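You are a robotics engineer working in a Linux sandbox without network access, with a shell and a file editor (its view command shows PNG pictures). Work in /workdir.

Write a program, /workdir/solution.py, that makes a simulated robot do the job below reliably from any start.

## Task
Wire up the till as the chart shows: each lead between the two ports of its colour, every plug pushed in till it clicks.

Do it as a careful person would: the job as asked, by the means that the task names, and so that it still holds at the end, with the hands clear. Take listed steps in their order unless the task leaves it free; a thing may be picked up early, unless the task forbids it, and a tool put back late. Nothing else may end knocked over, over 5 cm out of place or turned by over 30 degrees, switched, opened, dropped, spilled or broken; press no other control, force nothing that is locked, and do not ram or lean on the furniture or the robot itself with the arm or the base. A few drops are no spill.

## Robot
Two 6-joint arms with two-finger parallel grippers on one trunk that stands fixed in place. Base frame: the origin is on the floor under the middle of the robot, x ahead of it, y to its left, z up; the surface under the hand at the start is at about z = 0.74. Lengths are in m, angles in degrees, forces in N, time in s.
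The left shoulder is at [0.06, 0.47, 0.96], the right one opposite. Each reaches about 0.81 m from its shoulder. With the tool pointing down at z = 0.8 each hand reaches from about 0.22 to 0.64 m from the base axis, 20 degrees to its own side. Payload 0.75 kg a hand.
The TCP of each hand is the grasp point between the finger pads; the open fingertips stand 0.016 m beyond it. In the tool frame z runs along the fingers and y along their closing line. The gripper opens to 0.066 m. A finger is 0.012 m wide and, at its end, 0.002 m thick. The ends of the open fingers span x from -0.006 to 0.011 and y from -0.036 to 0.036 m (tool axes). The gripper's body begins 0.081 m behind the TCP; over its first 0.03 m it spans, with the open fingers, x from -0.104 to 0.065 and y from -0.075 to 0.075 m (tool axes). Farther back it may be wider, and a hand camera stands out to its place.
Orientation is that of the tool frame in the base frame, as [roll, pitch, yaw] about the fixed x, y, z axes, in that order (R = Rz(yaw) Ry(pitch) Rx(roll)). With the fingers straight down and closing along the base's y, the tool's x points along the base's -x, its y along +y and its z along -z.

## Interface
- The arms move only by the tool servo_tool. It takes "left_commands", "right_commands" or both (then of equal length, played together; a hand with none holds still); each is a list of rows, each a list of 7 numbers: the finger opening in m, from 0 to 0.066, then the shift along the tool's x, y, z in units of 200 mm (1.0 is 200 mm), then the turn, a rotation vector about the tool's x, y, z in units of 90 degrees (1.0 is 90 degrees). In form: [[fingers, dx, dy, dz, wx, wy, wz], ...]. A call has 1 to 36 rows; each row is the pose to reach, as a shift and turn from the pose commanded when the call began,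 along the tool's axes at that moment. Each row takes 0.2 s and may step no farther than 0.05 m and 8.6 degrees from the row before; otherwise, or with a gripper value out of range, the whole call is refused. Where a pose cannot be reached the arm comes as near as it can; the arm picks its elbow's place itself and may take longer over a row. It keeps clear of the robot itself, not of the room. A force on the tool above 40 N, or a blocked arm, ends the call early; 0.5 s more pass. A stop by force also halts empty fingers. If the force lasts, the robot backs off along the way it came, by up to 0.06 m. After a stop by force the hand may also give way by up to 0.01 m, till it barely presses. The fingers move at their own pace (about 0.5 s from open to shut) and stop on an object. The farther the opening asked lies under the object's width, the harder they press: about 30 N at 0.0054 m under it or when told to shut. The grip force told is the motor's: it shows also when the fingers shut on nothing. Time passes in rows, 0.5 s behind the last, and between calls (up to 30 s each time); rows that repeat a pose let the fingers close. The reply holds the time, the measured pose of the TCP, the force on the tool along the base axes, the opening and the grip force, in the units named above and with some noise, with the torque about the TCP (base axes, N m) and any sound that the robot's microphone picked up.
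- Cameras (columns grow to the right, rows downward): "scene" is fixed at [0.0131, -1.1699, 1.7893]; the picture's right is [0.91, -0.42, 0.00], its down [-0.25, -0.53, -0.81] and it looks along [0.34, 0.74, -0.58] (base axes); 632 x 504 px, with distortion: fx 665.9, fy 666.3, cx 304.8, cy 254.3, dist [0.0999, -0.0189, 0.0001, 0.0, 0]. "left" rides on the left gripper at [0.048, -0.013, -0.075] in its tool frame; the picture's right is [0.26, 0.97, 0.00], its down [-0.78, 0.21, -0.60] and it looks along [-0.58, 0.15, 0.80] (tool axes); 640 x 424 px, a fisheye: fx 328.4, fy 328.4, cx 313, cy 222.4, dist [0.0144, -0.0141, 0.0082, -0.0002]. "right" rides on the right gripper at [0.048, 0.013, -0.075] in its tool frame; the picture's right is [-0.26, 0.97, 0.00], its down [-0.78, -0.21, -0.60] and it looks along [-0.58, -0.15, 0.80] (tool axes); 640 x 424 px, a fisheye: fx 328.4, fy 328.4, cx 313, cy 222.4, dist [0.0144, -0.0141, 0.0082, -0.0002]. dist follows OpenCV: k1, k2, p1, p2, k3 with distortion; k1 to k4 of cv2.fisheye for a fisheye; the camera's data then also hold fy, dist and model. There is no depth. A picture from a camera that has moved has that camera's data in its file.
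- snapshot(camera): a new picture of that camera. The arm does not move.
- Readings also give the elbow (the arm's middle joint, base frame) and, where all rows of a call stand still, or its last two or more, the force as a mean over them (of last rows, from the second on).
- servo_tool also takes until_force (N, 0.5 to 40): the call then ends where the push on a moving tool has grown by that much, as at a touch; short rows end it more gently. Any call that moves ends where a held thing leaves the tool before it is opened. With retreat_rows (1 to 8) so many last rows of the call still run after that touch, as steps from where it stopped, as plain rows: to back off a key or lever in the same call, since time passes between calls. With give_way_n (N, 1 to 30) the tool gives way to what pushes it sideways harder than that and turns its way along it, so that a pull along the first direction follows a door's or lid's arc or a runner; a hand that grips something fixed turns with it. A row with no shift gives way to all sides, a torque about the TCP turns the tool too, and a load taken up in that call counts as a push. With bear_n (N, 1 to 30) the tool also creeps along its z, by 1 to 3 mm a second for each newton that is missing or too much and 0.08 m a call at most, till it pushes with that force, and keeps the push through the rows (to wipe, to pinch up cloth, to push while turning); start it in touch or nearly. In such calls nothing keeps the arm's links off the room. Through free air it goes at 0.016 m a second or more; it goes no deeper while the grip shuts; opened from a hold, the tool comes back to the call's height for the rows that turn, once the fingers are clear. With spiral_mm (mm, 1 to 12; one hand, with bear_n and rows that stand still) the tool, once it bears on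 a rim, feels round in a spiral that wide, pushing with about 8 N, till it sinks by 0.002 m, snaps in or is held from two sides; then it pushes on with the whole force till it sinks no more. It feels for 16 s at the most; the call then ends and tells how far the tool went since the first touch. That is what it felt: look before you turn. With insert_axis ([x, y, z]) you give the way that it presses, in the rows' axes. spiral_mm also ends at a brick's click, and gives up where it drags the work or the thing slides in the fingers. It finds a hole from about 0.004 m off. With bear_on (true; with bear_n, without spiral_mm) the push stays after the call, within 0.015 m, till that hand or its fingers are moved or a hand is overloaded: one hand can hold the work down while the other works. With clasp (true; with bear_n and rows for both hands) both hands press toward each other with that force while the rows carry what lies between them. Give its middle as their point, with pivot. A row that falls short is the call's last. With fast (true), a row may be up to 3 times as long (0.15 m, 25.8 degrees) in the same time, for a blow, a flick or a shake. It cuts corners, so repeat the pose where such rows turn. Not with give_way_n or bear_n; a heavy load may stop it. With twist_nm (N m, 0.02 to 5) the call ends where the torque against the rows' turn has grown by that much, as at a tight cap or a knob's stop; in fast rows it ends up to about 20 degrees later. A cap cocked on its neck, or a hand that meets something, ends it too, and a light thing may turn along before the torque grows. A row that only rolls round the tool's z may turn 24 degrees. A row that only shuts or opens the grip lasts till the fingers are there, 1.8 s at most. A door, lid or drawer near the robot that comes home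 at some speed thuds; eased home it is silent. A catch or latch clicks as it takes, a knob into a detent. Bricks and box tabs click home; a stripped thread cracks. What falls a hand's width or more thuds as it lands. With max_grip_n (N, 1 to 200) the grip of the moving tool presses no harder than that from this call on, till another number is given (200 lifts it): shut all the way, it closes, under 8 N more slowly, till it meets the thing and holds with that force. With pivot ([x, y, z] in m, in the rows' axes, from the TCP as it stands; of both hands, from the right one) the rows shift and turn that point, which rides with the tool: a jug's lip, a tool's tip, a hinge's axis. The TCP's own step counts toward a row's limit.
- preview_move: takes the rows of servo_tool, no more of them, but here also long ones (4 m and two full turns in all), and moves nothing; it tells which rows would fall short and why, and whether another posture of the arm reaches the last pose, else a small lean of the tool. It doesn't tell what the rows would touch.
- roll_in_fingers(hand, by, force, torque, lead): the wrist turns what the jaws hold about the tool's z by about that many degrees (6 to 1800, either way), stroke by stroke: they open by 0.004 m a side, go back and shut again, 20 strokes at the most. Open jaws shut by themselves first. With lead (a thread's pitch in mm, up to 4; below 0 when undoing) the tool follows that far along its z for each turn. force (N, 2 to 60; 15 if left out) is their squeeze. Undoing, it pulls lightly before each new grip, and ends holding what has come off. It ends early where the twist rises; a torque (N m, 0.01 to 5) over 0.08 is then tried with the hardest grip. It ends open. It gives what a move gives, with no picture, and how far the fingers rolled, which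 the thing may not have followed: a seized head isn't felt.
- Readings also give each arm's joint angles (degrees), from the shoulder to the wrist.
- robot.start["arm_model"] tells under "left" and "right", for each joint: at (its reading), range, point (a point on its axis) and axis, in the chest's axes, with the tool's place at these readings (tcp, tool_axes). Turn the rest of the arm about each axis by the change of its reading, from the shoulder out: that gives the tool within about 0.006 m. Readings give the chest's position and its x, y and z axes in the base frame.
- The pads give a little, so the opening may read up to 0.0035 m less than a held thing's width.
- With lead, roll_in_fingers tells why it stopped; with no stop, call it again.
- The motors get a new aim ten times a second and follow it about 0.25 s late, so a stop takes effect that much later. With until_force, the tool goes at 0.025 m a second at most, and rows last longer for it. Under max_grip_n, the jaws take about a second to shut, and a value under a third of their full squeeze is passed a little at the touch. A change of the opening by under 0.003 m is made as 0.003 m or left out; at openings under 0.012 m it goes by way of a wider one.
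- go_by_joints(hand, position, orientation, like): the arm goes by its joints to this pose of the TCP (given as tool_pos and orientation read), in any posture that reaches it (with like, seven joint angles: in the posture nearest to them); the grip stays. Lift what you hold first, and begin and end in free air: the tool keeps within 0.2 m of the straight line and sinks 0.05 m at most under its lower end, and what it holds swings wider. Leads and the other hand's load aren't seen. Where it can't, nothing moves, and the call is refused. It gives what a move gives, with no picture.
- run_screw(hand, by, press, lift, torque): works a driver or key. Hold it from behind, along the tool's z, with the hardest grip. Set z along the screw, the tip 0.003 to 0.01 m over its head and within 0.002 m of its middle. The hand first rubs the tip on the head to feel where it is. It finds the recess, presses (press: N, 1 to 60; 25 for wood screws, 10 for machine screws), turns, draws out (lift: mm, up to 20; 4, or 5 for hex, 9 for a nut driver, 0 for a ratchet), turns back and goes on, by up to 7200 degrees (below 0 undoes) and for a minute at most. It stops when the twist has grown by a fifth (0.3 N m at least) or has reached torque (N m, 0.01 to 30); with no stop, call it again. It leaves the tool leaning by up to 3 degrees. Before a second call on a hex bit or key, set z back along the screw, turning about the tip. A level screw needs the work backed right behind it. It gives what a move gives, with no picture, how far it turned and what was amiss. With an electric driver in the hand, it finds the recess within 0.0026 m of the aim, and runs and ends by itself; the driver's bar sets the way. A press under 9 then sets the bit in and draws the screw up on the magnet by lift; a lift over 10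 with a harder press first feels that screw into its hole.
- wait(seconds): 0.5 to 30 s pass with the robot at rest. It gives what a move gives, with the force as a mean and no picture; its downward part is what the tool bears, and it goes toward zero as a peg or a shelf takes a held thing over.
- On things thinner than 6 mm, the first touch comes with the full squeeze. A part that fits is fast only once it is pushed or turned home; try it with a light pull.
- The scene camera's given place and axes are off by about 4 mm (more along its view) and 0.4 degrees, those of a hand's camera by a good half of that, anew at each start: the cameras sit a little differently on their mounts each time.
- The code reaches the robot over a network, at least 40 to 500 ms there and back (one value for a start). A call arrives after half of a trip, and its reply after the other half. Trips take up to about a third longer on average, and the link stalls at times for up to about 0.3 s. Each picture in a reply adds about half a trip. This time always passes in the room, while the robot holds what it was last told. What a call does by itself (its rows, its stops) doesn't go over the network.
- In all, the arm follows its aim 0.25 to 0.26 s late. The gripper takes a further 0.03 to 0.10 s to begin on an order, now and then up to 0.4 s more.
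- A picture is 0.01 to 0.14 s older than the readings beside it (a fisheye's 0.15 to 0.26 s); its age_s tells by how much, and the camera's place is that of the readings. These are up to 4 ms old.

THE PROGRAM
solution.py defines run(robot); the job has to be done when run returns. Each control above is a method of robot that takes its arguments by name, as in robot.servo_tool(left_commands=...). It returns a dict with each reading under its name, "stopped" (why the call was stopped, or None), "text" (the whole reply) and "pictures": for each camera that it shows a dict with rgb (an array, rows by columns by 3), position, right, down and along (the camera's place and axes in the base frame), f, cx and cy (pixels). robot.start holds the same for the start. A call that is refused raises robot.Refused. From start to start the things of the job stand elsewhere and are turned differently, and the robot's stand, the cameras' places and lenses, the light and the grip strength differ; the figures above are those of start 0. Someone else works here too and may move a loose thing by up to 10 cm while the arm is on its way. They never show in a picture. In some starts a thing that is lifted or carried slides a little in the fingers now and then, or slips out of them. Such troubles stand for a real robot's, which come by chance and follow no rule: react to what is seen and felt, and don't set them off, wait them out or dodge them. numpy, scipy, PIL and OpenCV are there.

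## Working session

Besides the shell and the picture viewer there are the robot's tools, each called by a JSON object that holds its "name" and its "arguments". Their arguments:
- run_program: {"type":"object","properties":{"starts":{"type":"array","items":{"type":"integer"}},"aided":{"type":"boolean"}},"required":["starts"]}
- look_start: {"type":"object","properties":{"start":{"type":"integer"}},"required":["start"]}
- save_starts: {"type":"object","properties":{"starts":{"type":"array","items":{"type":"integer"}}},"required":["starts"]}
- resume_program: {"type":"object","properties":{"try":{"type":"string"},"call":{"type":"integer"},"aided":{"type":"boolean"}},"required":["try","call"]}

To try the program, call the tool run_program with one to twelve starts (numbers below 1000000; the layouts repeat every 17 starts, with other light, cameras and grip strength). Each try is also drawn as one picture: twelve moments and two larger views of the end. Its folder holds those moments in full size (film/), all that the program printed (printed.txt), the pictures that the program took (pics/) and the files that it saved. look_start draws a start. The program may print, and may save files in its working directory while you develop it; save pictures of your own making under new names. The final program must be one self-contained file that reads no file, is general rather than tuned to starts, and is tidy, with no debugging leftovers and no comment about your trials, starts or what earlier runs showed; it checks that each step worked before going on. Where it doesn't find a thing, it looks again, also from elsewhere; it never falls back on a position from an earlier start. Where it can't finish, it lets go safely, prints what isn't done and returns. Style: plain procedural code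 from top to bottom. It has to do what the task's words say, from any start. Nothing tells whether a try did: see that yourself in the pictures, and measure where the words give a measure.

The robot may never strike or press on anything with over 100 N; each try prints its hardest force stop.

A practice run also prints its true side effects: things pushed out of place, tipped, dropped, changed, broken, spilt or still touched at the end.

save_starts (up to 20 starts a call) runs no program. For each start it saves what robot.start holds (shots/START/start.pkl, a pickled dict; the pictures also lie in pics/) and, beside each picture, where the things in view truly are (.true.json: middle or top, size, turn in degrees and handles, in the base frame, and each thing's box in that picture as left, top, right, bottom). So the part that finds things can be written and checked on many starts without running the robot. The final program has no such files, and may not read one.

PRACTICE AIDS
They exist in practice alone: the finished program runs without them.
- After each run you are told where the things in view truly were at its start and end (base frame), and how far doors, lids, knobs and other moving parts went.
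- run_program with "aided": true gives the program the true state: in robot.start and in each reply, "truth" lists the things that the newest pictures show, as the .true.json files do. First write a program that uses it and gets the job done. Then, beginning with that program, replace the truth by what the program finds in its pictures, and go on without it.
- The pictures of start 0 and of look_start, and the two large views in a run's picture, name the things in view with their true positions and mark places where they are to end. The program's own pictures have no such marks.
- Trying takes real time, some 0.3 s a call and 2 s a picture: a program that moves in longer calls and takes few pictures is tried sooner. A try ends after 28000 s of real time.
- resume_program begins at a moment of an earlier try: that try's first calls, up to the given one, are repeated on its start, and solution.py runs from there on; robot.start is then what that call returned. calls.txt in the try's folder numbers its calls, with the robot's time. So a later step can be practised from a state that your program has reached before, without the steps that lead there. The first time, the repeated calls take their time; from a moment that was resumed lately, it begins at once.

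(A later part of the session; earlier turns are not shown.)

```bash
cd /workdir && cat src/a_head.py src/b_vision.py
```

```text
"""Wire up the till: each of the four leads goes between the two ports of its colour."""
import itertools

import cv2
import numpy as np
from scipy import ndimage
from scipy.optimize import least_squares
from scipy.sparse.csgraph import dijkstra
from scipy.spatial.distance import cdist
from scipy.spatial.transform import Rotation

HANDS = ("left", "right")
COLOURS = ("yellow", "red", "blue", "green")
TABLE_Z = 0.74
PORT_Z = 0.7853
RAD = np.pi / 180

# A plug's frame lies in the middle of its body: x toward the tip, y across its wide side.
BODY = {"yellow": (0.015, 0.0085, 0.0065), "red": (0.015, 0.0065, 0.0065),
        "blue": (0.015, 0.0085, 0.0065), "green": (0.015, 0.0105, 0.0065)}
TIP = {"yellow": 0.013, "red": 0.010, "blue": 0.009, "green": 0.009}
ROUNDING = 0.0023
BOOT = (0.010, 0.0046, 0.003)  # length, radius at the body, radius at the cord
BY_BOOT = -0.022  # where along a plug the fingers take it by its boot
BY_CORD = -0.045  # and by its cord, to leave its body free for the other hand
PEEK = 0.045  # the opening at which the camera sees well between the fingers
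CORD_WIDTHS = (0.0008, 0.011)  # between what openings the fingers hold a cord
THICKNESS = {"yellow": 0.004, "red": 0.00375, "blue": 0.00375, "green": 0.00375}  # of the cords, as they show in pictures
CORD_END = np.array([-0.035, 0, 0])  # where the cord begins to bend behind a plug
LOOP = 0.28  # how far the loop of a loose lead lies behind its plugs

# A port's frame lies in the middle of its coloured plate: x into the device, z up.
PLATE = (0.01485, 0.01085, 0.0036)  # half width, half height, corner radius
HOLE = {"yellow": (0.0073, 0.0054, 0.0002), "red": (0.0038, 0.0039, 0.0037),
        "blue": (0.0073, 0.0037, 0.0002), "green": (0.0084, 0.0038, 0.0002)}

# The devices from left to right, as on the chart. Ports: how far left of the middle of the face they lie.
# Boxes: from and to behind the face, half width, top. Push: how many newtons the device takes without sliding.
DEVICES = {"cash drawer": {"ports": {"yellow": -0.085}, "push": 16, "boxes": [(0, 0.285, 0.125, 0.83)]},
           "printer": {"ports": {"yellow": 0.05, "red": 0.0, "blue": -0.05}, "push": 8.5,
                       "boxes": [(0, 0.18, 0.08, 0.825), (0.032, 0.15, 0.066, 0.865)]},
           "till": {"ports": {"blue": 0.07, "red": 0.0, "green": -0.07}, "push": 16,
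                    "boxes": [(0, 0.2, 0.12, 0.822), (0.115, 0.2, 0.12, 1.0)]},
           "scale": {"ports": {"green": 0.055}, "push": 12, "boxes": [(0, 0.2, 0.105, 0.836)]}}
DECK = (0.174, 0.838)  # front edge and top of the deck that carries the arms

WOOD = np.array([130.0, 104.0, 72.0])
HUE = {"yellow": (41, 66, 0.55), "red": (-18, 13, 0.42),  # from, to, least saturation
       "blue": (197, 240, 0.42), "green": (110, 165, 0.36)}
TINT = {"yellow": (0, 1, -1.2), "red": (1, -1.15, 0), "blue": (-0.5, -0.5, 1), "green": (-1, 1, 0)}

# By how much each joint reads beyond its aim after turning up, and after turning down.
LAG = np.array([[-0.14, -0.55, -0.42, -0.04, -0.05, -0.1], [0.14, 1.55, 0.4, 0.04, 0.22, 0.1]]) * RAD
STIFFNESS = np.array([170, 200, 370, 75, 160, 20])  # N m per radian
JOINT_RANGE = np.array([[-170, -100, 28, -110, 10, -168], [170, 67, 170, 110, 122, 168]])

PAD = np.array([0.003, 0.0, 0.012])  # the spot between the fingertips that holds a plug, in the tool's frame
FINGER_EDGE = np.array([[-0.031, 0.0076, -0.06], [0, 0, 0.016]])  # the far edge of a shut finger, as the camera sees it
MARGIN = 5  # pixels beside a finger's edge that are not trusted
# Points on the outside of the gripper's rail, far block, camera and wrist, in the tool's frame.
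GRIPPER = np.array([*itertools.product((-0.024, 0, 0.022), np.linspace(-0.075, 0.075, 11), (-0.08, -0.1)),
                    *itertools.product((-0.104, -0.08, -0.055), (-0.023, 0, 0.023), (-0.098, -0.138)),
                    *itertools.product((0.04, 0.065), (-0.025, 0, 0.025), (-0.068, -0.09)),
                    *itertools.product((-0.03, 0.03), (-0.03, 0.03), (-0.13, -0.17, -0.21))])
# The same for a finger, its y counted from its pad, beginning with the four corners of its tip.
FINGER = np.array([(x, y, 0.016 - t) for t in (0, 0.008, 0.016, 0.024, 0.033, 0.042, 0.052, 0.063, 0.075)
                   for y in (0, min(0.002 + 0.42 * t, 0.028))
                   for x in np.linspace(-min(0.002 + 0.42 * t, 0.029), min(0.008 + 0.35 * t, 0.029), 5 if y and t else 2)])
WIGGLE = np.tile([2.2, 5.5, -2.2, -5.5], 8) * RAD  # rolling the hand to and fro, row by row
WIDE_WIGGLE = np.tile([4.5, 9, 1.8, -4.5, -9, -1.8], 5) * RAD
FINE_WIGGLE = np.tile([1.0, 2.5, -1.0, -2.5], 8) * RAD
DETOURS = ((0, 0), (0, 0.025), (0.4, 0.025), (0, 0.06), (0.6, 0.06), (1, 0.11), (1, 0.17))  # share inward, metres up
SIDE = {"left": 1, "right": -1}
ORDER = ("yellow", "green", "red", "blue")

# Where the left hand looks from (x, y, z, heading, tilt); the right hand's posts are their mirror images.
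POSTS = [(0.28, 0.03, 0.96, 0, -10), (0.31, 0.02, 0.88, -10, 20), (0.33, -0.02, 0.93, 60, 0),
         (0.33, 0.28, 0.93, -60, 0), (0.31, 0.28, 0.88, 10, 20), (0.28, 0.25, 0.96, 0, -10),
         (0.3, 0.15, 0.9, 0, 25), (0.3, 0.36, 0.92, 20, 10), (0.26, 0.15, 0.93, 30, -20), (0.33, 0.14, 0.9, -30, 0)]
# Where the tip is aimed across a port, try after try.
AIM_OFFSETS = [(0, 0), (0, 0), (0, 0.0012), (0, -0.0012), (0.0012, 0), (-0.0012, 0), (0, 0.0022), (0, -0.0022)]

ARM = {}
TABLE = {}  # the x of its edge on the robot's side
FACES = {}  # each device's face, as a frame like that of a port
PORTS = [{"device": name, "colour": colour, "offset": offset, "wired": False, "lost": False, "tries": 0}
         for name, device in DEVICES.items() for colour, offset in device["ports"].items()]
LOOSE = {colour: [] for colour in COLOURS}  # the plugs on the table, the latest seen first
CELL = 0.002
GRID = np.stack(np.meshgrid(np.arange(0.1, 0.7, CELL), np.arange(-0.6, 0.6, CELL), TABLE_Z + 0.002, indexing="ij"), -1)[:, :, 0]
CORDS = np.zeros(GRID.shape[:2], int)  # for each cell of the table: 0, or the number of the colour lying there
RISES = np.zeros(GRID.shape)  # and how far above the table that cord runs
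SNAGS = {colour: [] for colour in COLOURS}  # where a cord runs in under a device, and how much of it is free
ENDS = {}  # where the left and the right plug of such a lead lay at first
MISSES = []  # grips that have failed, with the pose of the plug
RESTS = []  # where plugs have been laid down
HEARD = []


# ---------------------------------------------------------------- geometry

def rot_x(a):
    c, s = np.cos(a), np.sin(a)
    return np.array([[1, 0, 0], [0, c, -s], [0, s, c]])


def rot_y(a):
    c, s = np.cos(a), np.sin(a)
    return np.array([[c, 0, s], [0, 1, 0], [-s, 0, c]])


def rot_z(a):
    c, s = np.cos(a), np.sin(a)
    return np.array([[c, -s, 0], [s, c, 0], [0, 0, 1]])


def frame(place=(0, 0, 0), turn=np.eye(3)):
    pose = np.eye(4)
    pose[:3, :3], pose[:3, 3] = turn, place
    return pose


def twist_frame(twist):
    return frame(twist[:3], cv2.Rodrigues(np.array(twist[3:], float))[0])


def frame_twist(pose):
    return np.r_[pose[:3, 3], Rotation.from_matrix(pose[:3, :3]).as_rotvec()]


def inverse(pose):
    return frame(-pose[:3, 3] @ pose[:3, :3], pose[:3, :3].T)


def shifted(pose, shift):
    """The pose moved along the base axes."""
    return frame(pose[:3, 3] + shift, pose[:3, :3])


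def apply(pose, points):
    return points @ pose[:3, :3].T + pose[:3, 3]


def heading(pose):
    return np.arctan2(pose[1, 0], pose[0, 0])


def gap(a, b):
    return np.linalg.norm(a[:3, 3] - b[:3, 3])


def unit(v):
    return v / (np.linalg.norm(v, axis=-1, keepdims=True) + 1e-12)


# ---------------------------------------------------------------- the arms' kinematics

def read_pose(reply, hand):
    turn = Rotation.from_euler("xyz", reply[hand + "_orientation"], degrees=True)
    return frame(reply[hand + "_tool_pos"], turn.as_matrix())


def camera_pose(picture):
    u, _, v = np.linalg.svd(np.array([picture["right"], picture["down"], picture["along"]]).T)
    return frame(picture["position"], u @ v)


def set_up_arm(start, hand):
    model = start["arm_model"][hand]
    shoulder, elbow, wrist = np.array(model["point"])[[1, 3, 5]]
    upper = elbow - shoulder
    arm = ARM[hand] = {
        "sign": np.sign(model["axis"][0][2]),
        "shoulder": shoulder + start["chest position"],
        "upper": np.linalg.norm(upper),
        "fore": np.linalg.norm(wrist - elbow),
        "tool": np.linalg.norm(model["tcp"] - wrist),
        "crank": np.arctan2(np.hypot(*upper[:2]), upper[2]) - model["at"][1] * RAD,
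        "errors": np.zeros(17),
        "gain": wood_gain(start["pictures"][hand]["rgb"]),
        "opening": 0.066,
        "width": 0.066,
        "load": None,
        "aim": read_pose(start, hand),
        "way": np.ones(6)}
    arm["mount"] = inverse(arm["aim"]) @ camera_pose(start["pictures"][hand])
    arm["joints"] = joints_for(hand, arm["aim"])


def pose_for(hand, q):
    arm = ARM[hand]
    s, turn = arm["sign"], rot_z(arm["sign"] * q[0])
    place = arm["shoulder"] + (turn @ rot_y(q[1] + arm["crank"]))[:, 2] * arm["upper"]
    turn = turn @ rot_y(q[1] + q[2])
    place = place + turn[:, 2] * arm["fore"]
    turn = turn @ rot_z(s * q[3]) @ rot_y(q[4]) @ rot_z(s * q[5])
    return frame(place + turn[:, 2] * arm["tool"], turn)


def joints_for(hand, pose):
    """Joint angles with the elbow up; beyond its reach the arm is stretched toward the pose."""
    arm = ARM[hand]
    s, a, b = arm["sign"], arm["upper"], arm["fore"]
    wrist = pose[:3, 3] - pose[:3, 2] * arm["tool"] - arm["shoulder"]
    waist = np.arctan2(wrist[1], wrist[0])
    bend = np.arccos(np.clip((wrist @ wrist - a * a - b * b) / (2 * a * b), -1, 1))
    lean = np.arctan2(np.hypot(*wrist[:2]), wrist[2]) - np.arctan2(b * np.sin(bend), a + b * np.cos(bend))
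    m = (rot_z(waist) @ rot_y(lean + bend)).T @ pose[:3, :3]
    return np.array([s * waist, lean - arm["crank"], bend + arm["crank"], s * np.arctan2(m[1, 2], m[0, 2]),
                     np.arccos(np.clip(m[2, 2], -1, 1)), s * np.arctan2(m[2, 1], -m[2, 0])])


def base_error(hand, errors):
    shoulder = frame(ARM[hand]["shoulder"])
    return shoulder @ twist_frame(np.r_[errors[12:], 0]) @ inverse(shoulder)


def true_tool(hand, q=None, errors=None):
    """Where the tool really is at these readings. The errors: 6 joint offsets, 6 of the camera's mount, 5 of the base."""
    q = ARM[hand]["joints"] if q is None else q
    errors = ARM[hand]["errors"] if errors is None else errors
    return base_error(hand, errors) @ pose_for(hand, q + errors[:6])


def true_camera(hand, q, errors=None):
    errors = ARM[hand]["errors"] if errors is None else errors
    return true_tool(hand, q, errors) @ ARM[hand]["mount"] @ twist_frame(errors[6:12])


def jacobian(hand, point):
    """How a point in the tool's frame moves with each joint."""
    q = ARM[hand]["joints"]
    return np.array([apply(true_tool(hand, q + d), point) - apply(true_tool(hand), point) for d in np.eye(6) * 1e-5]).T / 1e-5


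def readings_for(hand, pose):
    """What the joints read when the tool really is at this pose."""
    errors = ARM[hand]["errors"]
    return joints_for(hand, inverse(base_error(hand, errors)) @ pose) - errors[:6]


# ---------------------------------------------------------------- pictures

def wood_gain(rgb):
    """Gains for red, green and blue that give the table top its usual colour, where it is neither shaded nor washed out."""
    hue, sat, value = cv2.split(cv2.cvtColor(np.float32(rgb) / 255, cv2.COLOR_RGB2HSV))
    brown = (hue > 22) & (hue < 44) & (sat > 0.18) & (sat < 0.62)
    wood = np.float32(rgb[brown & (value > 0.65 * np.percentile(value * brown, 90)) & (value < 0.95)])
    return WOOD / WOOD[1] / np.median(wood / wood[:, 1:2], axis=0) if len(wood) > 2000 else np.ones(3)


def fisheye(lens, angle):
    k, a2 = lens["dist"], angle * angle
    return 1 + a2 * (k[0] + a2 * (k[1] + a2 * (k[2] + a2 * k[3])))


def to_rays(lens, pixels):
    flat = (pixels - [lens["cx"], lens["cy"]]) / [lens["f"], lens["fy"]]
    angle = radius = np.linalg.norm(flat, axis=-1, keepdims=True)
    for _ in range(4):
        angle = radius / fisheye(lens, angle)
    return np.concatenate([unit(flat) * np.sin(angle), np.cos(angle)], axis=-1)


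def to_pixels(lens, points):
    angle = np.arccos(np.clip(unit(points)[..., 2:], -1, 1))
    return unit(points[..., :2]) * angle * fisheye(lens, angle) * [lens["f"], lens["fy"]] + [lens["cx"], lens["cy"]]


def sample(image, pixels, outside=0.0):
    return ndimage.map_coordinates(np.float32(image), [pixels[..., 1], pixels[..., 0]], order=1, cval=outside)


def outline(image, mask, colour):
    """Points on the rim of a colour's patches, to a fraction of a pixel, with their outward directions."""
    rows, cols = np.nonzero(mask & ~ndimage.binary_erosion(mask, border_value=1))
    down, right = np.gradient(cv2.GaussianBlur(np.float32(mask), (0, 0), 1.2))
    out = -np.c_[right[rows, cols], down[rows, cols]]
    keep = np.linalg.norm(out, axis=1) > 0.08
    points, out = np.c_[cols, rows][keep].astype(float), unit(out[keep])
    tint = cv2.GaussianBlur(image @ np.float32(TINT[colour]), (0, 0), 0.6)
    steps = np.linspace(-3, 3, 13)
    for _ in range(2):
        across = sample(tint, points[:, None] + steps[:, None] * out[:, None])
        low = across[:, -3:].mean(axis=1)
        rise = np.maximum(across[:, :3].mean(axis=1) - low, 1e-3)
        share = np.clip((across - low[:, None]) / rise[:, None], -0.1, 1.1)
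        move = 0.5 * (share.sum(axis=1) - share[:, 0] / 2 - share[:, -1] / 2) - 3
        points = points + np.clip(move, -2, 2)[:, None] * out
    keep = (rise > 10) & (abs(move) < 0.7) & (points > 4).all(axis=1) & (points < np.array(mask.shape[::-1]) - 5).all(axis=1)
    return points[keep], out[keep]


def make_view(hand, picture):
    arm = ARM[hand]
    lens = {key: picture[key] for key in ("f", "fy", "cx", "cy", "dist")}
    image = np.float32(picture["rgb"] * arm["gain"])
    hue, sat, value = cv2.split(cv2.cvtColor(cv2.GaussianBlur(image, (0, 0), 0.7) / 255, cv2.COLOR_RGB2HSV))
    fading = np.where(value > 0.93, 0.85, 1)  # near white, colours turn pale and wood turns yellowish
    view = {"hand": hand, "lens": lens, "mask": {}, "edges": {}, "hue": hue, "sat": sat, "value": value,
            "wood": (hue > 20) & (hue < np.where((fading < 1) & (sat < 0.44), 60, 46)) & (sat > 0.28 * fading) & (value > 0.12),
            "joints": joints_for(hand, camera_pose(picture) @ inverse(arm["mount"]))}
    for colour, (first, last, least) in HUE.items():
        strength = sat * value * (((hue - first) % 360 < last - first) & (sat > least * fading))
        mask = strength > np.maximum(0.07, 0.4 * cv2.dilate(strength, np.ones((11, 11))))
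        points, out = outline(image, mask, colour)
        rays = to_rays(lens, points)
        view["mask"][colour] = mask
        view["edges"][colour] = rays, unit(to_rays(lens, points + out) - rays)
< truncated lines 310-358 >
...]) * abs(lean) - 0.0009 * depth, points, out * np.sign(lean)[:, None]


def fit(view, colour, rim, guess, spread, gates=(6, 4, 3, 2, 1.5, 1.5), start=None):
    """Moves a pose till its shape lies on the colour's outline. The spread tells how far (m) and by how
    many degrees it may be off the guess, along its own axes. Gives the pose and the length of rim matched (m)."""
    rays, outs = view["edges"][colour]
    pose = guess if start is None else start
    toward = apply(inverse(view["camera"]), pose[:3, 3])
    near = (np.linalg.norm(np.cross(rays, toward), axis=1) < 0.036) & (rays @ toward > 0)
    rays, outs = rays[near], outs[near]
    pixel = np.linalg.norm(toward) / view["lens"]["f"]
    firmness = 1 / (np.array(spread) * [1, 1, 1, RAD, RAD, RAD]) ** 2
    if len(rays) < 12:
        return pose, 0.0
    for gate in gates:
        camera = inverse(pose) @ view["camera"]
        miss, points, out = rim(colour, camera[:3, 3], rays @ camera[:3, :3].T)
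        agrees = np.sum(out * (outs @ camera[:3, :3].T), axis=1) > 0.7
        weight = agrees * np.clip(1 - (miss / pixel / gate) ** 2, 0, 1) ** 2
        rows = np.c_[out, np.cross(points, out)]
        weighted = rows.T * weight / (0.8 * pixel) ** 2
        off = frame_twist(inverse(guess) @ pose)
        pose = pose @ twist_frame(np.linalg.solve(weighted @ rows + np.diag(firmness), weighted @ miss - firmness * off))
    return pose, np.sum(weight > 0.2) * pixel


def plug_points(colour):
    """Points whose hulls make up a plug's body and its boot."""
    corners = np.array(np.meshgrid([-1, 1], [-1, 1], [-1, 1])).reshape(3, -1).T
    body = (corners[:, None] * (np.array(BODY[colour]) - 0.002 * (1 - np.eye(3)))).reshape(-1, 3)
    ring = np.array([[0, np.cos(a), np.sin(a)] for a in np.arange(8) * np.pi / 4])
    back = np.array([-BODY[colour][0], 0, 0])
    return body, np.vstack([back + ring * BOOT[1], back - [BOOT[0], 0, 0] + ring * BOOT[2]])


def lying_plug(colour, x, y, yaw, on_side):
    return frame([x, y, TABLE_Z + BODY[colour][1 if on_side else 2]], rot_z(yaw) @ rot_x(on_side * np.pi / 2))


def draw_hull(shape, pixels):
    canvas = np.zeros(shape, np.uint8)
    cv2.fillConvexPoly(canvas, cv2.convexHull(np.int32(np.round(pixels * 8))), 1, shift=3)
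    return canvas


def match_plug(view, colour, spot, free):
    """The likeliest poses of a plug lying near a spot on the table, by matching its silhouette to the free mask."""
    eye, step = view["camera"][:3, 3], 0.001
    along = unit(spot - eye)
    right = unit(np.cross(along, view["camera"][:3, 1]))
    axes = np.array([right, np.cross(along, right)])
    grid = (np.stack(np.meshgrid(np.arange(101), np.arange(101)), axis=-1) - 50) * step
    patch = sample(np.maximum(free, 0.4 * view["covered"][colour]), to_pixels(view["lens"], apply(inverse(view["camera"]), spot + grid @ axes)))
    found = []
    for on_side in (False, True)[:1 + (colour != "red")]:
        for yaw in np.arange(0, 360, 12) * RAD:
            pose = lying_plug(colour, *spot[:2], yaw, on_side)
            ways = [apply(pose, part) - eye for part in plug_points(colour)]
            body, boot = [draw_hull((71, 71), (w * ((spot - eye) @ along / (w @ along))[:, None]) @ axes.T / step + 35) for w in ways]
            whole = body | boot
            pattern = np.float32(whole) + 1.5 * (whole - body) - 0.8 * (cv2.dilate(whole, np.ones((7, 7))) - whole)
            _, score, _, best = cv2.minMaxLoc(cv2.matchTemplate(patch, np.float32(pattern), cv2.TM_CCORR))
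            way = spot + (np.array(best) - 15) * step @ axes - eye
            place = eye + way * (spot[2] - eye[2]) / way[2]
            found.append((score / pattern.clip(0).sum(), on_side, lying_plug(colour, *place[:2], yaw, on_side)))
    return sorted(found, key=lambda f: -f[0])


def plug_look(view, colour, pose):
    """How well a plug at this pose explains the picture: the share of its body and of its boot in its colour,
    and its silhouette. What another lead covers is left out of the count, up to a part."""
    mask, covered = view["mask"][colour], view["covered"][colour]
    local = inverse(view["camera"]) @ pose
    body, boot = [draw_hull(mask.shape, to_pixels(view["lens"], apply(local, part))) > 0 for part in plug_points(colour)]
    shares = [mask[part].sum() / max((part & ~covered).sum(), 0.6 * part.sum(), 1) for part in (body, boot & ~body)]
    return shares[0], shares[1] if (boot & ~body).any() else 1.0, body | boot


def find_plugs(view, colour, rough=False):
    """The plugs of a colour that lie on the table, each as a dict with its pose. Rough: the camera's pose is still in doubt."""
    bridged = cv2.morphologyEx(np.uint8(view["mask"][colour]), cv2.MORPH_CLOSE, cv2.getStructuringElement(cv2.MORPH_ELLIPSE, (21, 21)))
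    free = view["mask"][colour] | (bridged > 0) & view["covered"][colour]
    eye, turn = view["camera"][:3, 3], view["camera"][:3, :3]
    thickness = cv2.distanceTransform(np.uint8(free), cv2.DIST_L2, 5)
    rows, cols = np.nonzero((thickness > 2.5) & (thickness >= cv2.dilate(thickness, np.ones((7, 7)))))
    rays = to_rays(view["lens"], np.c_[cols, rows].astype(float)) @ turn.T
    depth = (TABLE_Z + 0.0065 - eye[2]) / np.minimum(rays[:, 2], -1e-3)
    spots, radius = eye + rays * depth[:, None], thickness[rows, cols] * depth / view["lens"]["f"]
    likely = (radius > 0.0042) & (radius < 0.017) & (depth < 0.5) & (rays[:, 2] < -0.3) & (spots[:, 0] < 0.72)
    spread = (0.02, 0.02, 0.02, 4, 4, 20) if rough else (0.01, 0.01, 0.002, 4, 3, 20)
    plugs, tried = [], []
    for i in sorted(np.nonzero(likely)[0], key=lambda i: -radius[i]):
        if not free[rows[i], cols[i]] or any(np.linalg.norm(spots[i] - t) < 0.012 for t in tried):
            continue
        tried.append(spots[i])
        matches, fits = match_plug(view, colour, spots[i], free), []
        for score, on_side, guess in matches:
            if score < max(0.5, matches[0][0] - 0.12) or len(fits) == 4:
                break
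            if any(on_side == f["on_side"] and guess[:3, 0] @ f["pose"][:3, 0] > 0.8 for f in fits):
                continue
            order = [0, 2, 1, 3, 5, 4] if on_side else range(6)
            pose, rim = fit(view, colour, plug_rim, guess, np.array(spread)[order])
            body, boot, shape = plug_look(view, colour, pose)
            shown = 1 - min(0.35, (view["covered"][colour] & shape).sum() / max(shape.sum(), 1))
            off = abs(pose[2, 3] - guess[2, 3]) / spread[2]
            fits.append({"colour": colour, "pose": pose, "on_side": on_side, "rim": rim, "filled": body, "shown": shown, "shape": shape,
                         "merit": rim / 0.11 + body + 0.5 * boot - 0.02 * off ** 2 - 0.04 * on_side})
        best = max(fits, key=lambda f: f["merit"], default=None)
        if best and min(best["rim"] / 0.045, best["filled"] / 0.7, free[best["shape"]].mean() / 0.6) > best["shown"]:
            shape = best.pop("shape")
            free &= ~shape
            around = ndimage.binary_dilation(shape, iterations=6) & ~ndimage.binary_dilation(shape, iterations=2)
            if (view["wood"] | view["covered"][colour])[around].mean() > 0.35:
                plugs.append(best)
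    return plugs


def raised_cord(view, colour):
    """Points along a colour's cord where it runs through the air near by. How thick it looks tells how far off it is."""
    rays, outs = view["edges"][colour]
    near = -0.26 * rays @ view["camera"][2, :3] > view["camera"][2, 3] - TABLE_Z
    rays, outs = rays[near], outs[near]
    apart = cdist(rays, rays)
    facing = (outs @ outs.T < -0.93) & (apart ** 2 - (outs @ rays.T) ** 2 < (1.2 / view["lens"]["f"]) ** 2) & (outs @ rays.T < -0.006)
    pairs = [(i, np.where(facing[i], apart[i], np.inf).argmin()) for i in np.nonzero(facing.any(axis=1))[0]]
    points = apply(view["camera"], np.array([unit(rays[i] + rays[j]) * THICKNESS[colour] / apart[i, j] for i, j in pairs]).reshape(-1, 3))
    points = points[(abs(points[:, 2] - TABLE_Z - 0.035) < 0.021) & (np.linalg.norm(points - view["camera"][:3, 3], axis=1) < 0.19)]
    return points[(cdist(points, points) < 0.004).sum(axis=1) > 10]


def find_ports(view, colour, rough=False):
    """The poses of the empty ports of a colour that are wholly in sight."""
    eye, turn = view["camera"][:3, 3], view["camera"][:3, :3]
    labels, _ = ndimage.label(view["mask"][colour])
    ports = []
    for label, box in enumerate(ndimage.find_objects(labels), 1):
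        patch = labels[box] == label
        if not 80 < patch.sum() < 12000:
            continue
        pixels = np.argwhere(patch)[:, ::-1] + [box[1].start, box[0].start]
        hull = cv2.convexHull(np.int32(pixels))
        area = cv2.contourArea(hull) + cv2.arcLength(hull, True) / 2
        ray = turn @ to_rays(view["lens"], pixels.mean(axis=0))
        if patch.sum() < 0.5 * area or ray[0] < 0.2:
            continue
        fits = []
        for yaw in (0, -25 * RAD, 25 * RAD):
            facing = max(ray @ rot_z(yaw)[:, 0], 0.1)
            place = eye + ray * view["lens"]["f"] * np.sqrt(4 * PLATE[0] * PLATE[1] * facing / area)
            if abs(place[2] - PORT_Z) > 0.06 or not 0.3 < place[0] < 0.75:
                continue
            if not rough:
                place = eye + ray * (PORT_Z - eye[2]) / ray[2] if ray[2] < -0.25 else place
            spread = (0.03, 0.03, 0.03, 4, 4, 15) if rough else (0.02, 0.02, 0.002, 0.3, 0.3, 15)
            pose, rim = fit(view, colour, plate_rim, frame(place, rot_z(yaw)), spread, (8, 5, 3, 2, 1.5, 1.5))
            whole = (cv2.arcLength(hull, True) + 2 * np.sqrt(np.pi * max(area - patch.sum(), 0))) * gap(pose, view["camera"]) / view["lens"]["f"]
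            fits.append((rim / whole, pose))
        share, pose = max(fits, key=lambda f: f[0], default=(0, None))
        if share > 0.55 and abs(pose[2, 3] - PORT_Z) < (0.04 if rough else 0.008) and plate_look(view, colour, pose):
            ports.append(pose)
    return ports


def plate_look(view, colour, pose):
    """Whether the picture shows this colour all over the plate, faintly at most in its hole, and not around it."""
    grid = np.array(np.meshgrid(np.linspace(-0.018, 0.018, 25), np.linspace(-0.014, 0.014, 21))).reshape(2, -1).T
    pixels = to_pixels(view["lens"], apply(inverse(view["camera"]) @ pose, np.c_[np.zeros(len(grid)), grid]))
    seen = sample(view["mask"][colour], pixels)
    strength = seen * sample(view["sat"] * view["value"], pixels)
    distance, hole = plate_distance(colour, grid), box_distance(grid, HOLE[colour][:2], HOLE[colour][2]) < -0.0015
    plate, around = distance < -0.0015, (distance > 0.0015) & ~hole
    return seen[plate].mean() > 0.88 and strength[hole].mean() < 0.65 * strength[plate].mean() and seen[around].mean() < 0.25


# ---------------------------------------------------------------- calibration

def group_sightings(views, rough):
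    """Gathers what the views show into landmarks: (height, [(view, place in its camera's frame), ...])."""
    marks = []
    for view in views:
        view["camera"] = true_camera(view["hand"], view["joints"])
        for colour in COLOURS:
            sights = [("port", PORT_Z, pose) for pose in find_ports(view, colour, rough)]
            sights += [("plug", TABLE_Z + BODY[colour][1 if p["on_side"] else 2], p["pose"])
                       for p in find_plugs(view, colour, rough) if p["filled"] > 0.88 and p["rim"] > 0.07]
            for kind, height, pose in sights:
                sight = (view, apply(inverse(view["camera"]), pose[:3, 3]))
                marks.append({"kind": (kind, colour), "height": height, "sights": [sight]})
    return marks


def mark_place(mark):
    return np.median([apply(true_camera(view["hand"], view["joints"]), local) for view, local in mark["sights"]], axis=0)


def merge_marks(marks, reach):
    """Joins sightings of one kind from different views, the nearest first."""
    marks = [dict(mark, place=mark_place(mark)) for mark in marks]
    while True:
        pairs = [(np.linalg.norm(a["place"] - b["place"]) / reach[a["kind"][0]], i, j)
                 for i, a in enumerate(marks) for j, b in enumerate(marks[:i])
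                 if a["kind"] == b["kind"] and not any(u is v for u, _ in a["sights"] for v, _ in b["sights"])]
        if not pairs or min(pairs)[0] > 1:
            return marks
        _, i, j = min(pairs)
        other = marks.pop(i)
        marks[j]["sights"] = marks[j]["sights"] + other["sights"]
        marks[j]["place"] = mark_place(marks[j])


def adjust(views, marks):
    """Finds the arms' errors that make all sightings of each landmark agree."""
    spread = np.r_[np.array([1, 0.7, 0.7, 3, 2, 3]) * RAD, [0.0012] * 3, [0.2 * RAD] * 3, [0.003] * 3, [0.4 * RAD] * 2]
    sights = [(k, next(i for i, v in enumerate(views) if v is view), local)
              for k, mark in enumerate(marks) for view, local in mark["sights"]]
    which, where, local = (np.array(column) for column in zip(*sights))
    heights = np.array([mark["height"] for mark in marks])
    sure = np.array([0.0005 if mark["kind"][0] == "port" else 0.001 for mark in marks])
    ranges = np.linalg.norm(local, axis=1, keepdims=True)
    ways = local / ranges

    def misfit(x):
        errors = dict(zip(HANDS, x.reshape(2, -1) * spread))
        cameras = np.array([true_camera(v["hand"], v["joints"], errors[v["hand"]]) for v in views])[where]
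        places = np.einsum("nij,nj->ni", cameras[:, :3, :3], local) + cameras[:, :3, 3]
        along = np.einsum("nij,nj->ni", cameras[:, :3, :3], ways)
        outer = along[:, :, None] * along[:, None, :]
        root = (np.eye(3) - outer) / (0.0003 + 0.0015 * ranges[..., None]) + outer / (0.15 * ranges[..., None] ** 2)
        info, pull = np.zeros((len(marks), 3, 3)), np.zeros((len(marks), 3))
        info[:, 2, 2], pull[:, 2] = 1 / sure ** 2, heights / sure ** 2
        np.add.at(info, which, root @ root)
        np.add.at(pull, which, np.einsum("nij,nj->ni", root @ root, places))
        best = np.linalg.solve(info, pull[..., None])[..., 0]
        return np.r_[np.einsum("nij,nj->ni", root, places - best[which]).ravel(), (best[:, 2] - heights) / sure, x]

    x = np.concatenate([ARM[hand]["errors"] / spread for hand in HANDS])
    for loss in ("soft_l1", "cauchy"):
        x = least_squares(misfit, x, loss=loss, f_scale=2.0, max_nfev=25).x
    for hand, errors in zip(HANDS, x.reshape(2, -1) * spread):
        ARM[hand]["errors"] = errors


def calibrate(views):
    """Works out the arms' errors from the plugs and ports in the views. Gives the landmarks."""
    sightings = group_sightings(views, True)
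    adjust(views, sightings)
    adjust(views, merge_marks(sightings, {"port": 0.05, "plug": 0.015}))
    adjust(views, merge_marks(sightings, {"port": 0.03, "plug": 0.012}))
    marks = merge_marks(group_sightings(views, False), {"port": 0.02, "plug": 0.008})
    adjust(views, marks)
    for view in views:
        view["camera"] = true_camera(view["hand"], view["joints"])
    return marks
```

{"name": "resume_program", "arguments": {"try": "080_start33", "call": 613}}

```text
start 33: the program ran to its end; ended at 2084 s after 262 calls; force stops 0; side effects: none; picture: runs/081_start33/film.png
truly, at the start (base frame, m): yellow lead middle [0.497, 0.332, 0.743]; yellow plug middle [0.452, 0.193, 0.746], turned 171.0 degrees; yellow plug middle [0.499, 0.185, 0.746], turned 171.0 degrees; red lead middle [0.375, 0.198, 0.743]; red plug middle [0.309, 0.068, 0.746], turned 163.0 degrees; red plug middle [0.355, 0.054, 0.746], turned 163.0 degrees; blue lead middle [0.286, -0.167, 0.743]; blue plug middle [0.32, -0.027, 0.746], turned -23.0 degrees; blue plug middle [0.364, -0.046, 0.746], turned -23.0 degrees; green lead middle [0.457, -0.207, 0.743]; green plug middle [0.425, -0.065, 0.746], turned 3.0 degrees; green plug middle [0.473, -0.063, 0.746], turned 3.0 degrees; cash drawer middle [0.653, 0.378, 0.785], turned -86.0 degrees; receipt printer middle [0.632, 0.141, 0.807], turned -87.0 degrees; till computer middle [0.61, -0.089, 0.868], turned -92.0 degrees; counter scale middle [0.618, -0.345, 0.788], turned -91.0 degrees
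truly, at the end (base frame, m): yellow lead middle [0.46, 0.324, 0.752]; yellow plug middle [0.505, 0.267, 0.785], turned -84.0 degrees; yellow plug middle [0.468, 0.202, 0.785], turned -92.0 degrees; red lead middle [0.38, 0.034, 0.766]; red plug middle [0.494, -0.086, 0.785], turned -91.0 degrees; red plug middle [0.463, 0.153, 0.785], turned -94.0 degrees; blue lead middle [0.341, 0.029, 0.758]; blue plug middle [0.458, 0.103, 0.784], turned -95.0 degrees; blue plug middle [0.496, -0.015, 0.784], turned -91.0 degrees; green lead middle [0.301, -0.353, 0.706]; green plug middle [0.501, -0.291, 0.785], turned -87.0 degrees; green plug middle [0.243, -0.372, 0.496], turned -175.0 degrees; counter scale middle [0.617, -0.346, 0.788], turned -90.0 degrees; till computer middle [0.61, -0.089, 0.868], turned -92.0 degrees; cash drawer middle [0.648, 0.371, 0.785], turned -83.0 degrees
[1, 1, 1, 1, 1, 1, 0, 1] retries 5 presses 0 True
```

```bash
cd /workdir && cat src/c_motion.py src/d_world.py
```

```text
# ---------------------------------------------------------------- moving

def tool_turn(yaw, tilt, lean=0.0):
    """The fingers point down and by the tilt toward the heading; the camera looks that way from behind them."""
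    return rot_z(yaw) @ rot_x(lean) @ rot_y(np.pi - tilt)


def backed(pose, distance):
    return pose @ frame((0, 0, -distance))


def joint_room(q):
    """By how many degrees the joints stay within their working range; below zero they do not."""
    return min((q / RAD - JOINT_RANGE[0]).min(), (JOINT_RANGE[1] - q / RAD).min())


def between(a, b, step, turn):
    """Poses along the straight way from a to b, b included."""
    way = frame_twist(inverse(a) @ b)
    count = int(max(1, np.ceil(np.linalg.norm(way[:3]) / step), np.ceil(np.linalg.norm(way[3:]) / turn)))
    return [a @ twist_frame(way * k / count) for k in range(1, count + 1)]


def swing(a, b):
    """Readings along the way on which every joint turns evenly."""
    count = int(np.ceil(abs((b - a) * [1.3, 1.3, 1, 0.8, 0.8, 0.7]).max() / (4 * RAD))) + 1
    return [a + (b - a) * k / count for k in range(1, count + 1)]


def listen(reply):
    HEARD.append(str(reply.get("heard", "")))
    return reply


def trailing(arm, q):
    """By how much the joints read beyond their aims at this posture; the shoulder's share grows with the reach."""
    reach = arm["upper"] * np.sin(q[1] + arm["crank"]) + arm["fore"] * np.sin(q[1] + q[2])
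    return np.where(arm["way"] > 0, *LAG) * [1, reach / 0.43, 1, 1, 1, 1]


def send(robot, hand, aims, **options):
    """Gives the motors these aims one after the other, in as many rows and calls as that takes."""
    arm = ARM[hand]
    aims = [pose for a, b in zip([arm["aim"]] + aims, aims) for pose in between(a, b, 0.047, 8 * RAD)]
    for first in range(0, len(aims), 36):
        part = aims[first:first + 36]
        ways = [frame_twist(inverse(arm["aim"]) @ aim) for aim in part]
        rows = [[float(v) for v in (arm["opening"], *way[:3] / 0.2, *way[3:] / (np.pi / 2))] for way in ways]
        reply = listen(robot.servo_tool(**{hand + "_commands": rows}, **options))
        arm["joints"], arm["width"] = joints_for(hand, read_pose(reply, hand)), reply[hand + "_gripper_width"]
        arm["force"] = np.array(reply.get(hand + "_mean force", reply[hand + "_ft_force"]))
        if "the measured one" in reply["text"]:
            arm["aim"] = read_pose(reply, hand)
        elif reply["stopped"] or "out of reach" in reply["text"]:
            arm["aim"] = pose_for(hand, arm["joints"] - trailing(arm, arm["joints"]))
        else:
            arm["aim"] = part[-1]
            continue
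        raise RuntimeError(f"the {hand} arm was held up")


def follow(robot, hand, path):
    """Takes the joints through these readings. Each joint trails its aim by its friction, so the aim runs ahead."""
    arm = ARM[hand]
    aim, last, turned, aims = joints_for(hand, arm["aim"]), arm["joints"], arm["joints"], []
    for q in path:
        moves = abs(q - last) > 0.03 * RAD
        turned = np.where(moves & (np.sign(q - last) != arm["way"]), last, turned)
        arm["way"] = np.where(moves, np.sign(q - last), arm["way"])
        aim = np.where(moves, q - trailing(arm, q), aim)
        last = np.where(moves, q, last)
        aims.append(pose_for(hand, aim))
    send(robot, hand, aims + aims[-1:] * 2)
    # A joint that has just slid some way tells where its aim really is.
    slid = (arm["joints"] - turned) * arm["way"] > 0.3 * RAD
    arm["aim"] = pose_for(hand, np.where(slid, arm["joints"] - trailing(arm, arm["joints"]), aim))


def go_straight(robot, hand, *poses, step=0.02):
    stops = [true_tool(hand), *poses]
    follow(robot, hand, [readings_for(hand, pose) for a, b in zip(stops, stops[1:]) for pose in between(a, b, step, 6 * RAD)])


def step_aim(robot, hand, step, rows=3):
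    send(robot, hand, [pose_for(hand, joints_for(hand, ARM[hand]["aim"]) + step)] * rows)


def nudge(robot, hand, pose):
    """A small step: the aim moves by what is missing, and through most of the play of a joint that has to turn back."""
    arm = ARM[hand]
    step = readings_for(hand, pose) - arm["joints"]
    back = (step * arm["way"] < 0) & (abs(step) > np.array([0.08, 0.1, 0.12, 0.6, 0.4, 0.6]) * RAD)
    arm["way"] = np.where(back, -arm["way"], arm["way"])
    step_aim(robot, hand, step + 0.7 * back * arm["way"] * (LAG[1] - LAG[0]))


def ease_off(robot, hand):
    """Takes the push off the tool without moving it."""
    arm = ARM[hand]
    send(robot, hand, [pose_for(hand, arm["joints"] - trailing(arm, arm["joints"]))] * 2)


def set_down(robot, hand, pose):
    """From just above this pose, lowers the tool to it or till it meets the table."""
    arm = ARM[hand]
    touching = min(arm["force"][2] + 4.5, 13)
    for _ in range(3):
        if gap(true_tool(hand), pose) > 0.012:
            raise RuntimeError(f"the {hand} fingers do not get down to the table")
        if arm["force"][2] > touching or abs(apply(inverse(pose), true_tool(hand)[:3, 3]) / [0.002, 0.0015, 0.001]).max() < 1:
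            break
        nudge(robot, hand, pose)
    if arm["force"][2] > touching + 1:
        ease_off(robot, hand)


def set_fingers(robot, hand, opening):
    ARM[hand]["opening"] = opening
    send(robot, hand, [ARM[hand]["aim"]] * 5)


def look(robot, hand):
    return make_view(hand, listen(robot.snapshot(camera=hand))["pictures"][hand])


# ---------------------------------------------------------------- what stands where

def port_pose(port):
    return FACES[port["device"]] @ frame((0, port["offset"], 0))


def note_port(port, pose):
    FACES[port["device"]] = frame(pose[:3, 3], rot_z(heading(pose))) @ frame((0, -port["offset"], 0))


def empty_ports(colour):
    return [port for port in PORTS if port["colour"] == colour and not port["wired"]]


def seated(port):
    """The pose of a plug that is home in this port."""
    return port_pose(port) @ frame((-BODY[port["colour"]][0], 0, 0))


def plug_box(colour, pose):
    length = BODY[colour][0] + (TIP[colour] + BOOT[0]) / 2
    return pose @ frame(((TIP[colour] - BOOT[0]) / 2, 0, 0)), (length, *BODY[colour][1:])


def device_boxes():
    return [(face @ frame(((front + back) / 2, 0, top - 0.2 - PORT_Z)), ((back - front) / 2, half, 0.2))
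            for name, face in FACES.items() for front, back, half, top in DEVICES[name]["boxes"]]


def obstacles(loose=()):
    """The boxes to keep clear of: the deck, the devices, the plugs in them and these loose plugs."""
    boxes = [(frame((DECK[0] - 0.5, 0, DECK[1] - 0.02)), (0.5, 1.0, 0.02))] + device_boxes()
    boxes += [plug_box(port["colour"], seated(port)) for port in PORTS if port["wired"]]
    return boxes + [plug_box(plug["colour"], plug["pose"]) for plug in loose]


def clearance(points, boxes):
    into = np.array([inverse(pose) for pose, _ in boxes])
    local = points @ into[:, :3, :3].transpose(0, 2, 1) + into[:, None, :3, 3]
    return box_distance(local, np.array([half for _, half in boxes])[:, None], 0).min()


def finger_points(opening, count=None):
    finger = FINGER[:count] + [0, opening / 2, 0]
    return np.vstack([finger, finger * [1, -1, 1]])


def hand_points(opening):
    return np.vstack([finger_points(opening), GRIPPER])


def other_hand(hand):
    return HANDS[1 - HANDS.index(hand)]


def arm_room(hand, points):
    """How far (m) these points stay off the other hand."""
    other = other_hand(hand)
    return cdist(points, apply(true_tool(other), hand_points(ARM[other]["width"]))).min() - 0.02


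def hand_room(hand, pose, points, boxes):
    """How far (m) these points of the hand stay off the boxes. The robot keeps a distance from its deck, by its readings."""
    read = pose_for(hand, readings_for(hand, pose))
    return min(clearance(apply(pose, points), boxes), clearance(apply(read, points), boxes[:1]) - 0.009)


def spare_cord(colour, pose):
    """How much farther (m) a plug at this pose may go from where its cord is held fast; below zero it draws the cord tight."""
    tethers = SNAGS[colour] + [(port_pose(port)[:3, 3], 0.33) for port in PORTS if port["colour"] == colour and port["wired"]]
    return min([1.0] + [free - np.linalg.norm(apply(pose, CORD_END) - spot) for spot, free in tethers])


def cells_of(points):
    cells = np.round((points[..., :2] - GRID[0, 0, :2]) / CELL).astype(int).clip(0, np.array(CORDS.shape) - 1)
    return cells[..., 0], cells[..., 1]


def on_open_table(view, plug):
    """False for what only seems to lie on the table: a spot beyond its edge, inside a device, or behind a plug that is home."""
    eye, place = view["camera"][:3, 3], plug["pose"][:3, 3]
    homes = [seated(port)[:3, 3] for port in PORTS if port["wired"] and port["colour"] == plug["colour"]]
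    return (place[0] > TABLE["edge"] - 0.02 and clearance(place[None], device_boxes()) > 0
            and all(np.linalg.norm(np.cross(home - eye, unit(place - eye))) > 0.012 for home in homes))


def is_gone(view, plug):
    """Whether a near view shows bare table where the plug was."""
    shape = plug_look(view, plug["colour"], plug["pose"])[2]
    bare = view["wood"] & ~view["mask"][plug["colour"]]
    return gap(plug["pose"], view["camera"]) < 0.31 and shape.sum() > 50 and bare[shape].mean() > 0.8


def track_ports(view):
    """Moves a device whose empty port shows away from its place, and notes a port that has lost its plug."""
    for colour in COLOURS:
        for pose in find_ports(view, colour):
            port = min((p for p in PORTS if p["colour"] == colour), key=lambda p: gap(port_pose(p), pose) + 0.05 * p["wired"])
            off, far = gap(port_pose(port), pose), gap(pose, view["camera"])
            if far < 0.3 and off < (0.06 if port["wired"] else 0.12):
                port["wired"] = False
                if off > 0.03 or port["lost"]:
                    note_port(port, pose)
                    port["lost"] = far > 0.26


def map_cords(view, bodies):
    """Brings the map of the cords up to date. The bodies tell, colour by colour, where the picture shows loose plugs."""
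    eye, into = view["camera"][:3, 3], inverse(view["camera"])
    flat, near = to_pixels(view["lens"], apply(into, GRID)), np.linalg.norm(GRID - eye, axis=-1) < 0.31
    mapped = to_pixels(view["lens"], apply(into, GRID + RISES))
    CORDS[near & (sample(view["wood"] | bodies.any(axis=0), mapped) > 0.5)] = 0
    for number, (colour, body) in enumerate(zip(COLOURS, bodies), 1):
        raised = raised_cord(view, colour)
        plates = [apply(port_pose(port), np.array([-out, 0, 0])) for port in PORTS if port["colour"] == colour
                  for out in (0, 0.012, 0.024)[:3 if port["wired"] else 1]]
        aside = np.linalg.norm(np.cross(unit(raised - eye)[:, None], np.array(plates) - eye), axis=-1).min(axis=1) > 0.019
        raised = raised[aside & (sample(body, to_pixels(view["lens"], apply(into, raised))) < 0.5)]
        aloft = np.zeros(body.shape, np.uint8)
        for pixel in to_pixels(view["lens"], apply(into, raised)):
            cv2.circle(aloft, np.int32(pixel).tolist(), 10, 1, -1)
        CORDS[(CORDS == number) & (sample(aloft, mapped) > 0.5)] = 0
        lying = near & (sample(view["mask"][colour] & ~body & (aloft == 0), flat) > 0.5)
        CORDS[lying], RISES[lying] = number, 0
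        for shift in itertools.product((-0.001, 0.001), (-0.001, 0.001), [0]):
            cells = cells_of(raised + shift)
            CORDS[cells], RISES[cells] = number, (raised - GRID[cells]) * [0, 0, 1]


def take_in(view):
    """Brings the devices, the loose plugs and the map of the cords up to date. Gives the plugs that the view shows."""
    track_ports(view)
    shown, bodies = [], np.zeros((len(COLOURS), *view["wood"].shape), bool)
    for colour, body in zip(COLOURS, bodies):
        seen = [plug for plug in find_plugs(view, colour) if on_open_table(view, plug)]
        seen.sort(key=lambda plug: -plug["merit"])
        known = [plug for plug in LOOSE[colour] if not is_gone(view, plug)]
        LOOSE[colour] = []
        for plug in [plug for plug in seen if gap(plug["pose"], view["camera"]) < 0.31] + known + seen:
            apart = all(gap(plug["pose"], other["pose"]) > 0.013 for other in LOOSE[colour])
            if apart and len(LOOSE[colour]) < len(empty_ports(colour)):
                LOOSE[colour].append(plug)
                body |= ndimage.binary_dilation(plug_look(view, colour, plug["pose"])[2], iterations=4)
        shown += seen
    map_cords(view, bodies)
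    return shown


def place_devices(marks, views):
    """Sets each device's face from the ports among the landmarks that lie as on the chart. False if one cannot be placed."""
    spots = {}
    for colour in COLOURS:
        found = sorted((mark for mark in marks if mark["kind"] == ("port", colour)), key=lambda mark: -len(mark["sights"]))
        found = [mark_place(mark) for mark in found]
        spots[colour] = found[:1] + [place for place in found if np.linalg.norm(place - found[0]) > 0.04][:1]
    for name in ("printer", "till"):
        offsets, fits = DEVICES[name]["ports"], []
        for left, right in itertools.combinations(offsets, 2):
            for a, b in itertools.product(spots[left], spots[right]):
                yaw = np.arctan2(b[0] - a[0], a[1] - b[1])
                if abs(np.linalg.norm(a - b) - offsets[left] + offsets[right]) < 0.008 and abs(yaw) < 0.6:
                    middle = (a + b - (offsets[left] + offsets[right]) * rot_z(yaw)[:, 1]) / 2
                    fits.append((offsets[left] - offsets[right], frame([*middle[:2], PORT_Z], rot_z(yaw))))
        if not fits:
            return False
        FACES[name] = max(fits, key=lambda f: f[0])[1]
    for name, colour, neighbour in (("cash drawer", "yellow", "printer"), ("scale", "green", "till")):
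        taken = apply(FACES[neighbour], np.array([0, DEVICES[neighbour]["ports"][colour], 0]))
        spot = next((place for place in spots[colour] if np.linalg.norm(place - taken) > 0.04), None)
        if spot is None:
            return False
        poses = [(gap(pose, view["camera"]), pose) for view in views for pose in find_ports(view, colour)
                 if np.linalg.norm(pose[:3, 3] - spot) < 0.03]
        yaw = np.average([heading(pose) for _, pose in poses], weights=[far ** -4 for far, _ in poses]) if poses else 0.0
        FACES[name] = frame([*spot[:2], PORT_Z], rot_z(yaw)) @ frame((0, -DEVICES[name]["ports"][colour], 0))
    return True


def find_edge(views):
    """Notes where the table ends on the robot's side: the floor beyond it has another hue."""
    strip, wood, lit = GRID[:85, 150:450], 0, 1
    for view in views:
        pixels = to_pixels(view["lens"], apply(inverse(view["camera"]), strip))
        plain = sample((view["value"] > 0.2) & (view["value"] < 0.93) & (view["sat"] < 0.6), pixels)
        wood, lit = wood + (plain * sample(abs(view["hue"] - 33) < 4, pixels)).sum(axis=1), lit + plain.sum(axis=1)
    TABLE["edge"] = max([DECK[0], *strip[wood / lit < 0.4, 0, 0]])


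def lies_left(pose, other):
    """Whether the plug at this pose lies left of the other one, looking the way it points."""
    return rot_z(heading(pose))[:, 1] @ (pose - other)[:3, 3] > 0


def find_snags(views):
    """Notes where the loop of a cord runs in under a device, as it may be caught there."""
    for (name, face), colour in itertools.product(FACES.items(), COLOURS):
        half = DEVICES[name]["boxes"][0][2]
        foot = apply(face, np.array([(x, y, TABLE_Z + 0.002 - PORT_Z) for x in (-0.004, -0.007) for y in np.arange(-half, half, 0.002)]))
        hits = np.zeros(len(foot), int)
        for view in views:
            local = apply(inverse(view["camera"]), foot)
            hits += (sample(view["mask"][colour], to_pixels(view["lens"], local)) > 0.5) & (np.linalg.norm(local, axis=1) < 0.5)
        if hits.sum() > 5 and LOOSE[colour]:
            spot = (foot[hits > 0].min(axis=0) + foot[hits > 0].max(axis=0)) / 2
            free = min(np.linalg.norm(apply(plug["pose"], CORD_END) - spot) for plug in LOOSE[colour])
            SNAGS[colour] = [max(SNAGS[colour] + [(spot, free)], key=lambda snag: snag[1])]
            poses = [plug["pose"] for plug in LOOSE[colour]]
            ENDS[colour] = poses if lies_left(poses[0], poses[-1]) else poses[::-1]


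# ---------------------------------------------------------------- routes

def post(hand, x, y, z, yaw, tilt):
    """A pose given for the left hand in metres and degrees, mirrored for the right one."""
    return frame((x, y * SIDE[hand], z), tool_turn(yaw * SIDE[hand] * RAD, tilt * RAD))


def route_margin(hand, path):
    """How far (m) the gripper stays off things along these readings."""
    points, boxes = hand_points(max(ARM[hand]["opening"], ARM[hand]["width"])), obstacles()
    points = np.vstack([points, PAD + [[-0.028, 0, 0.012], [0.025, 0, 0]]]) if ARM[hand]["opening"] == 0 else points
    poses = [true_tool(hand, q) for q in path]
    return min(min(hand_room(hand, pose, points, boxes), arm_room(hand, apply(pose, points)),
                   apply(pose, points)[:, 2].min() - TABLE_Z - 0.02) for pose in poses)


def route_strain(hand, path):
    load = ARM[hand]["load"]
    return max(0, *(-spare_cord(load["colour"], true_tool(hand, q) @ load["pose"]) for q in path)) if load else 0.0


def travel(robot, hand, goal):
    """Goes through free air by the lowest route that keeps clear of things and does not draw a held lead tight.
    An empty hand that has far to go rises first, clear of cords that stand up."""
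    first, last = ARM[hand]["joints"], readings_for(hand, goal)
    enough = min(0.025, route_margin(hand, [first, last])) - 0.003
    allowed = route_strain(hand, [first, last]) + 0.005
    low = 0 if ARM[hand]["load"] or gap(true_tool(hand), goal) < 0.08 else 3
    routes = []
    for turns, (inward, up) in itertools.product(([first, last], [(first + last) / 2]), DETOURS[low:] + DETOURS[:low]):
        vias = [true_tool(hand, q) for q in turns if up]
        vias = [shifted(via, (inward * (0.31 - via[0, 3]), 0, np.clip(0.82 + up - via[2, 3], 0, up))) for via in vias]
        stops = [first] + [readings_for(hand, via) for via in vias] + [last]
        path = [q for a, b in zip(stops, stops[1:]) for q in swing(a, b)]
        margin, cramp = route_margin(hand, path), max(0, *(-3 - joint_room(q) for q in stops[1:]))
        routes.append((max(0, enough - margin) + 0.3 * max(0, route_strain(hand, path) - allowed) + 0.002 * cramp, margin, path))
        if routes[-1][0] == 0:
            break
    routes = [route for route in routes if route[1] >= min(0, enough)]
    if not routes:
        raise RuntimeError(f"the {hand} arm has no free route")
    follow(robot, hand, min(routes, key=lambda route: route[0])[2])


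def draw_back(robot, hand, distance):
    """Lifts the hand along its fingers, or as near to that as the joints and the things around allow."""
    here, points, boxes, ways = true_tool(hand), hand_points(ARM[hand]["width"]), obstacles(), []
    for ahead, share in itertools.product((0, 0.4, -0.4), (1, 0.7, 0.35, 0)):
        goal = shifted(backed(here, share * distance), (ahead * distance, 0, (1 - share) * distance))
        room = min(hand_room(hand, pose, points, boxes) for pose in between(here, goal, 0.015, 1))
        ways.append((min(room, 0.002) + 0.002 * min(joint_room(readings_for(hand, goal)) + 2, 0), goal))
    go_straight(robot, hand, max(ways, key=lambda way: way[0])[1])


def take_turn(robot, hand):
    """Parks the other arm, so that this one has the table to itself."""
    other = other_hand(hand)
    parked = post(other, 0.28, 0.46, 1.0, 0, 0)
    if gap(true_tool(other), parked) > 0.05:
        travel(robot, other, parked)
```

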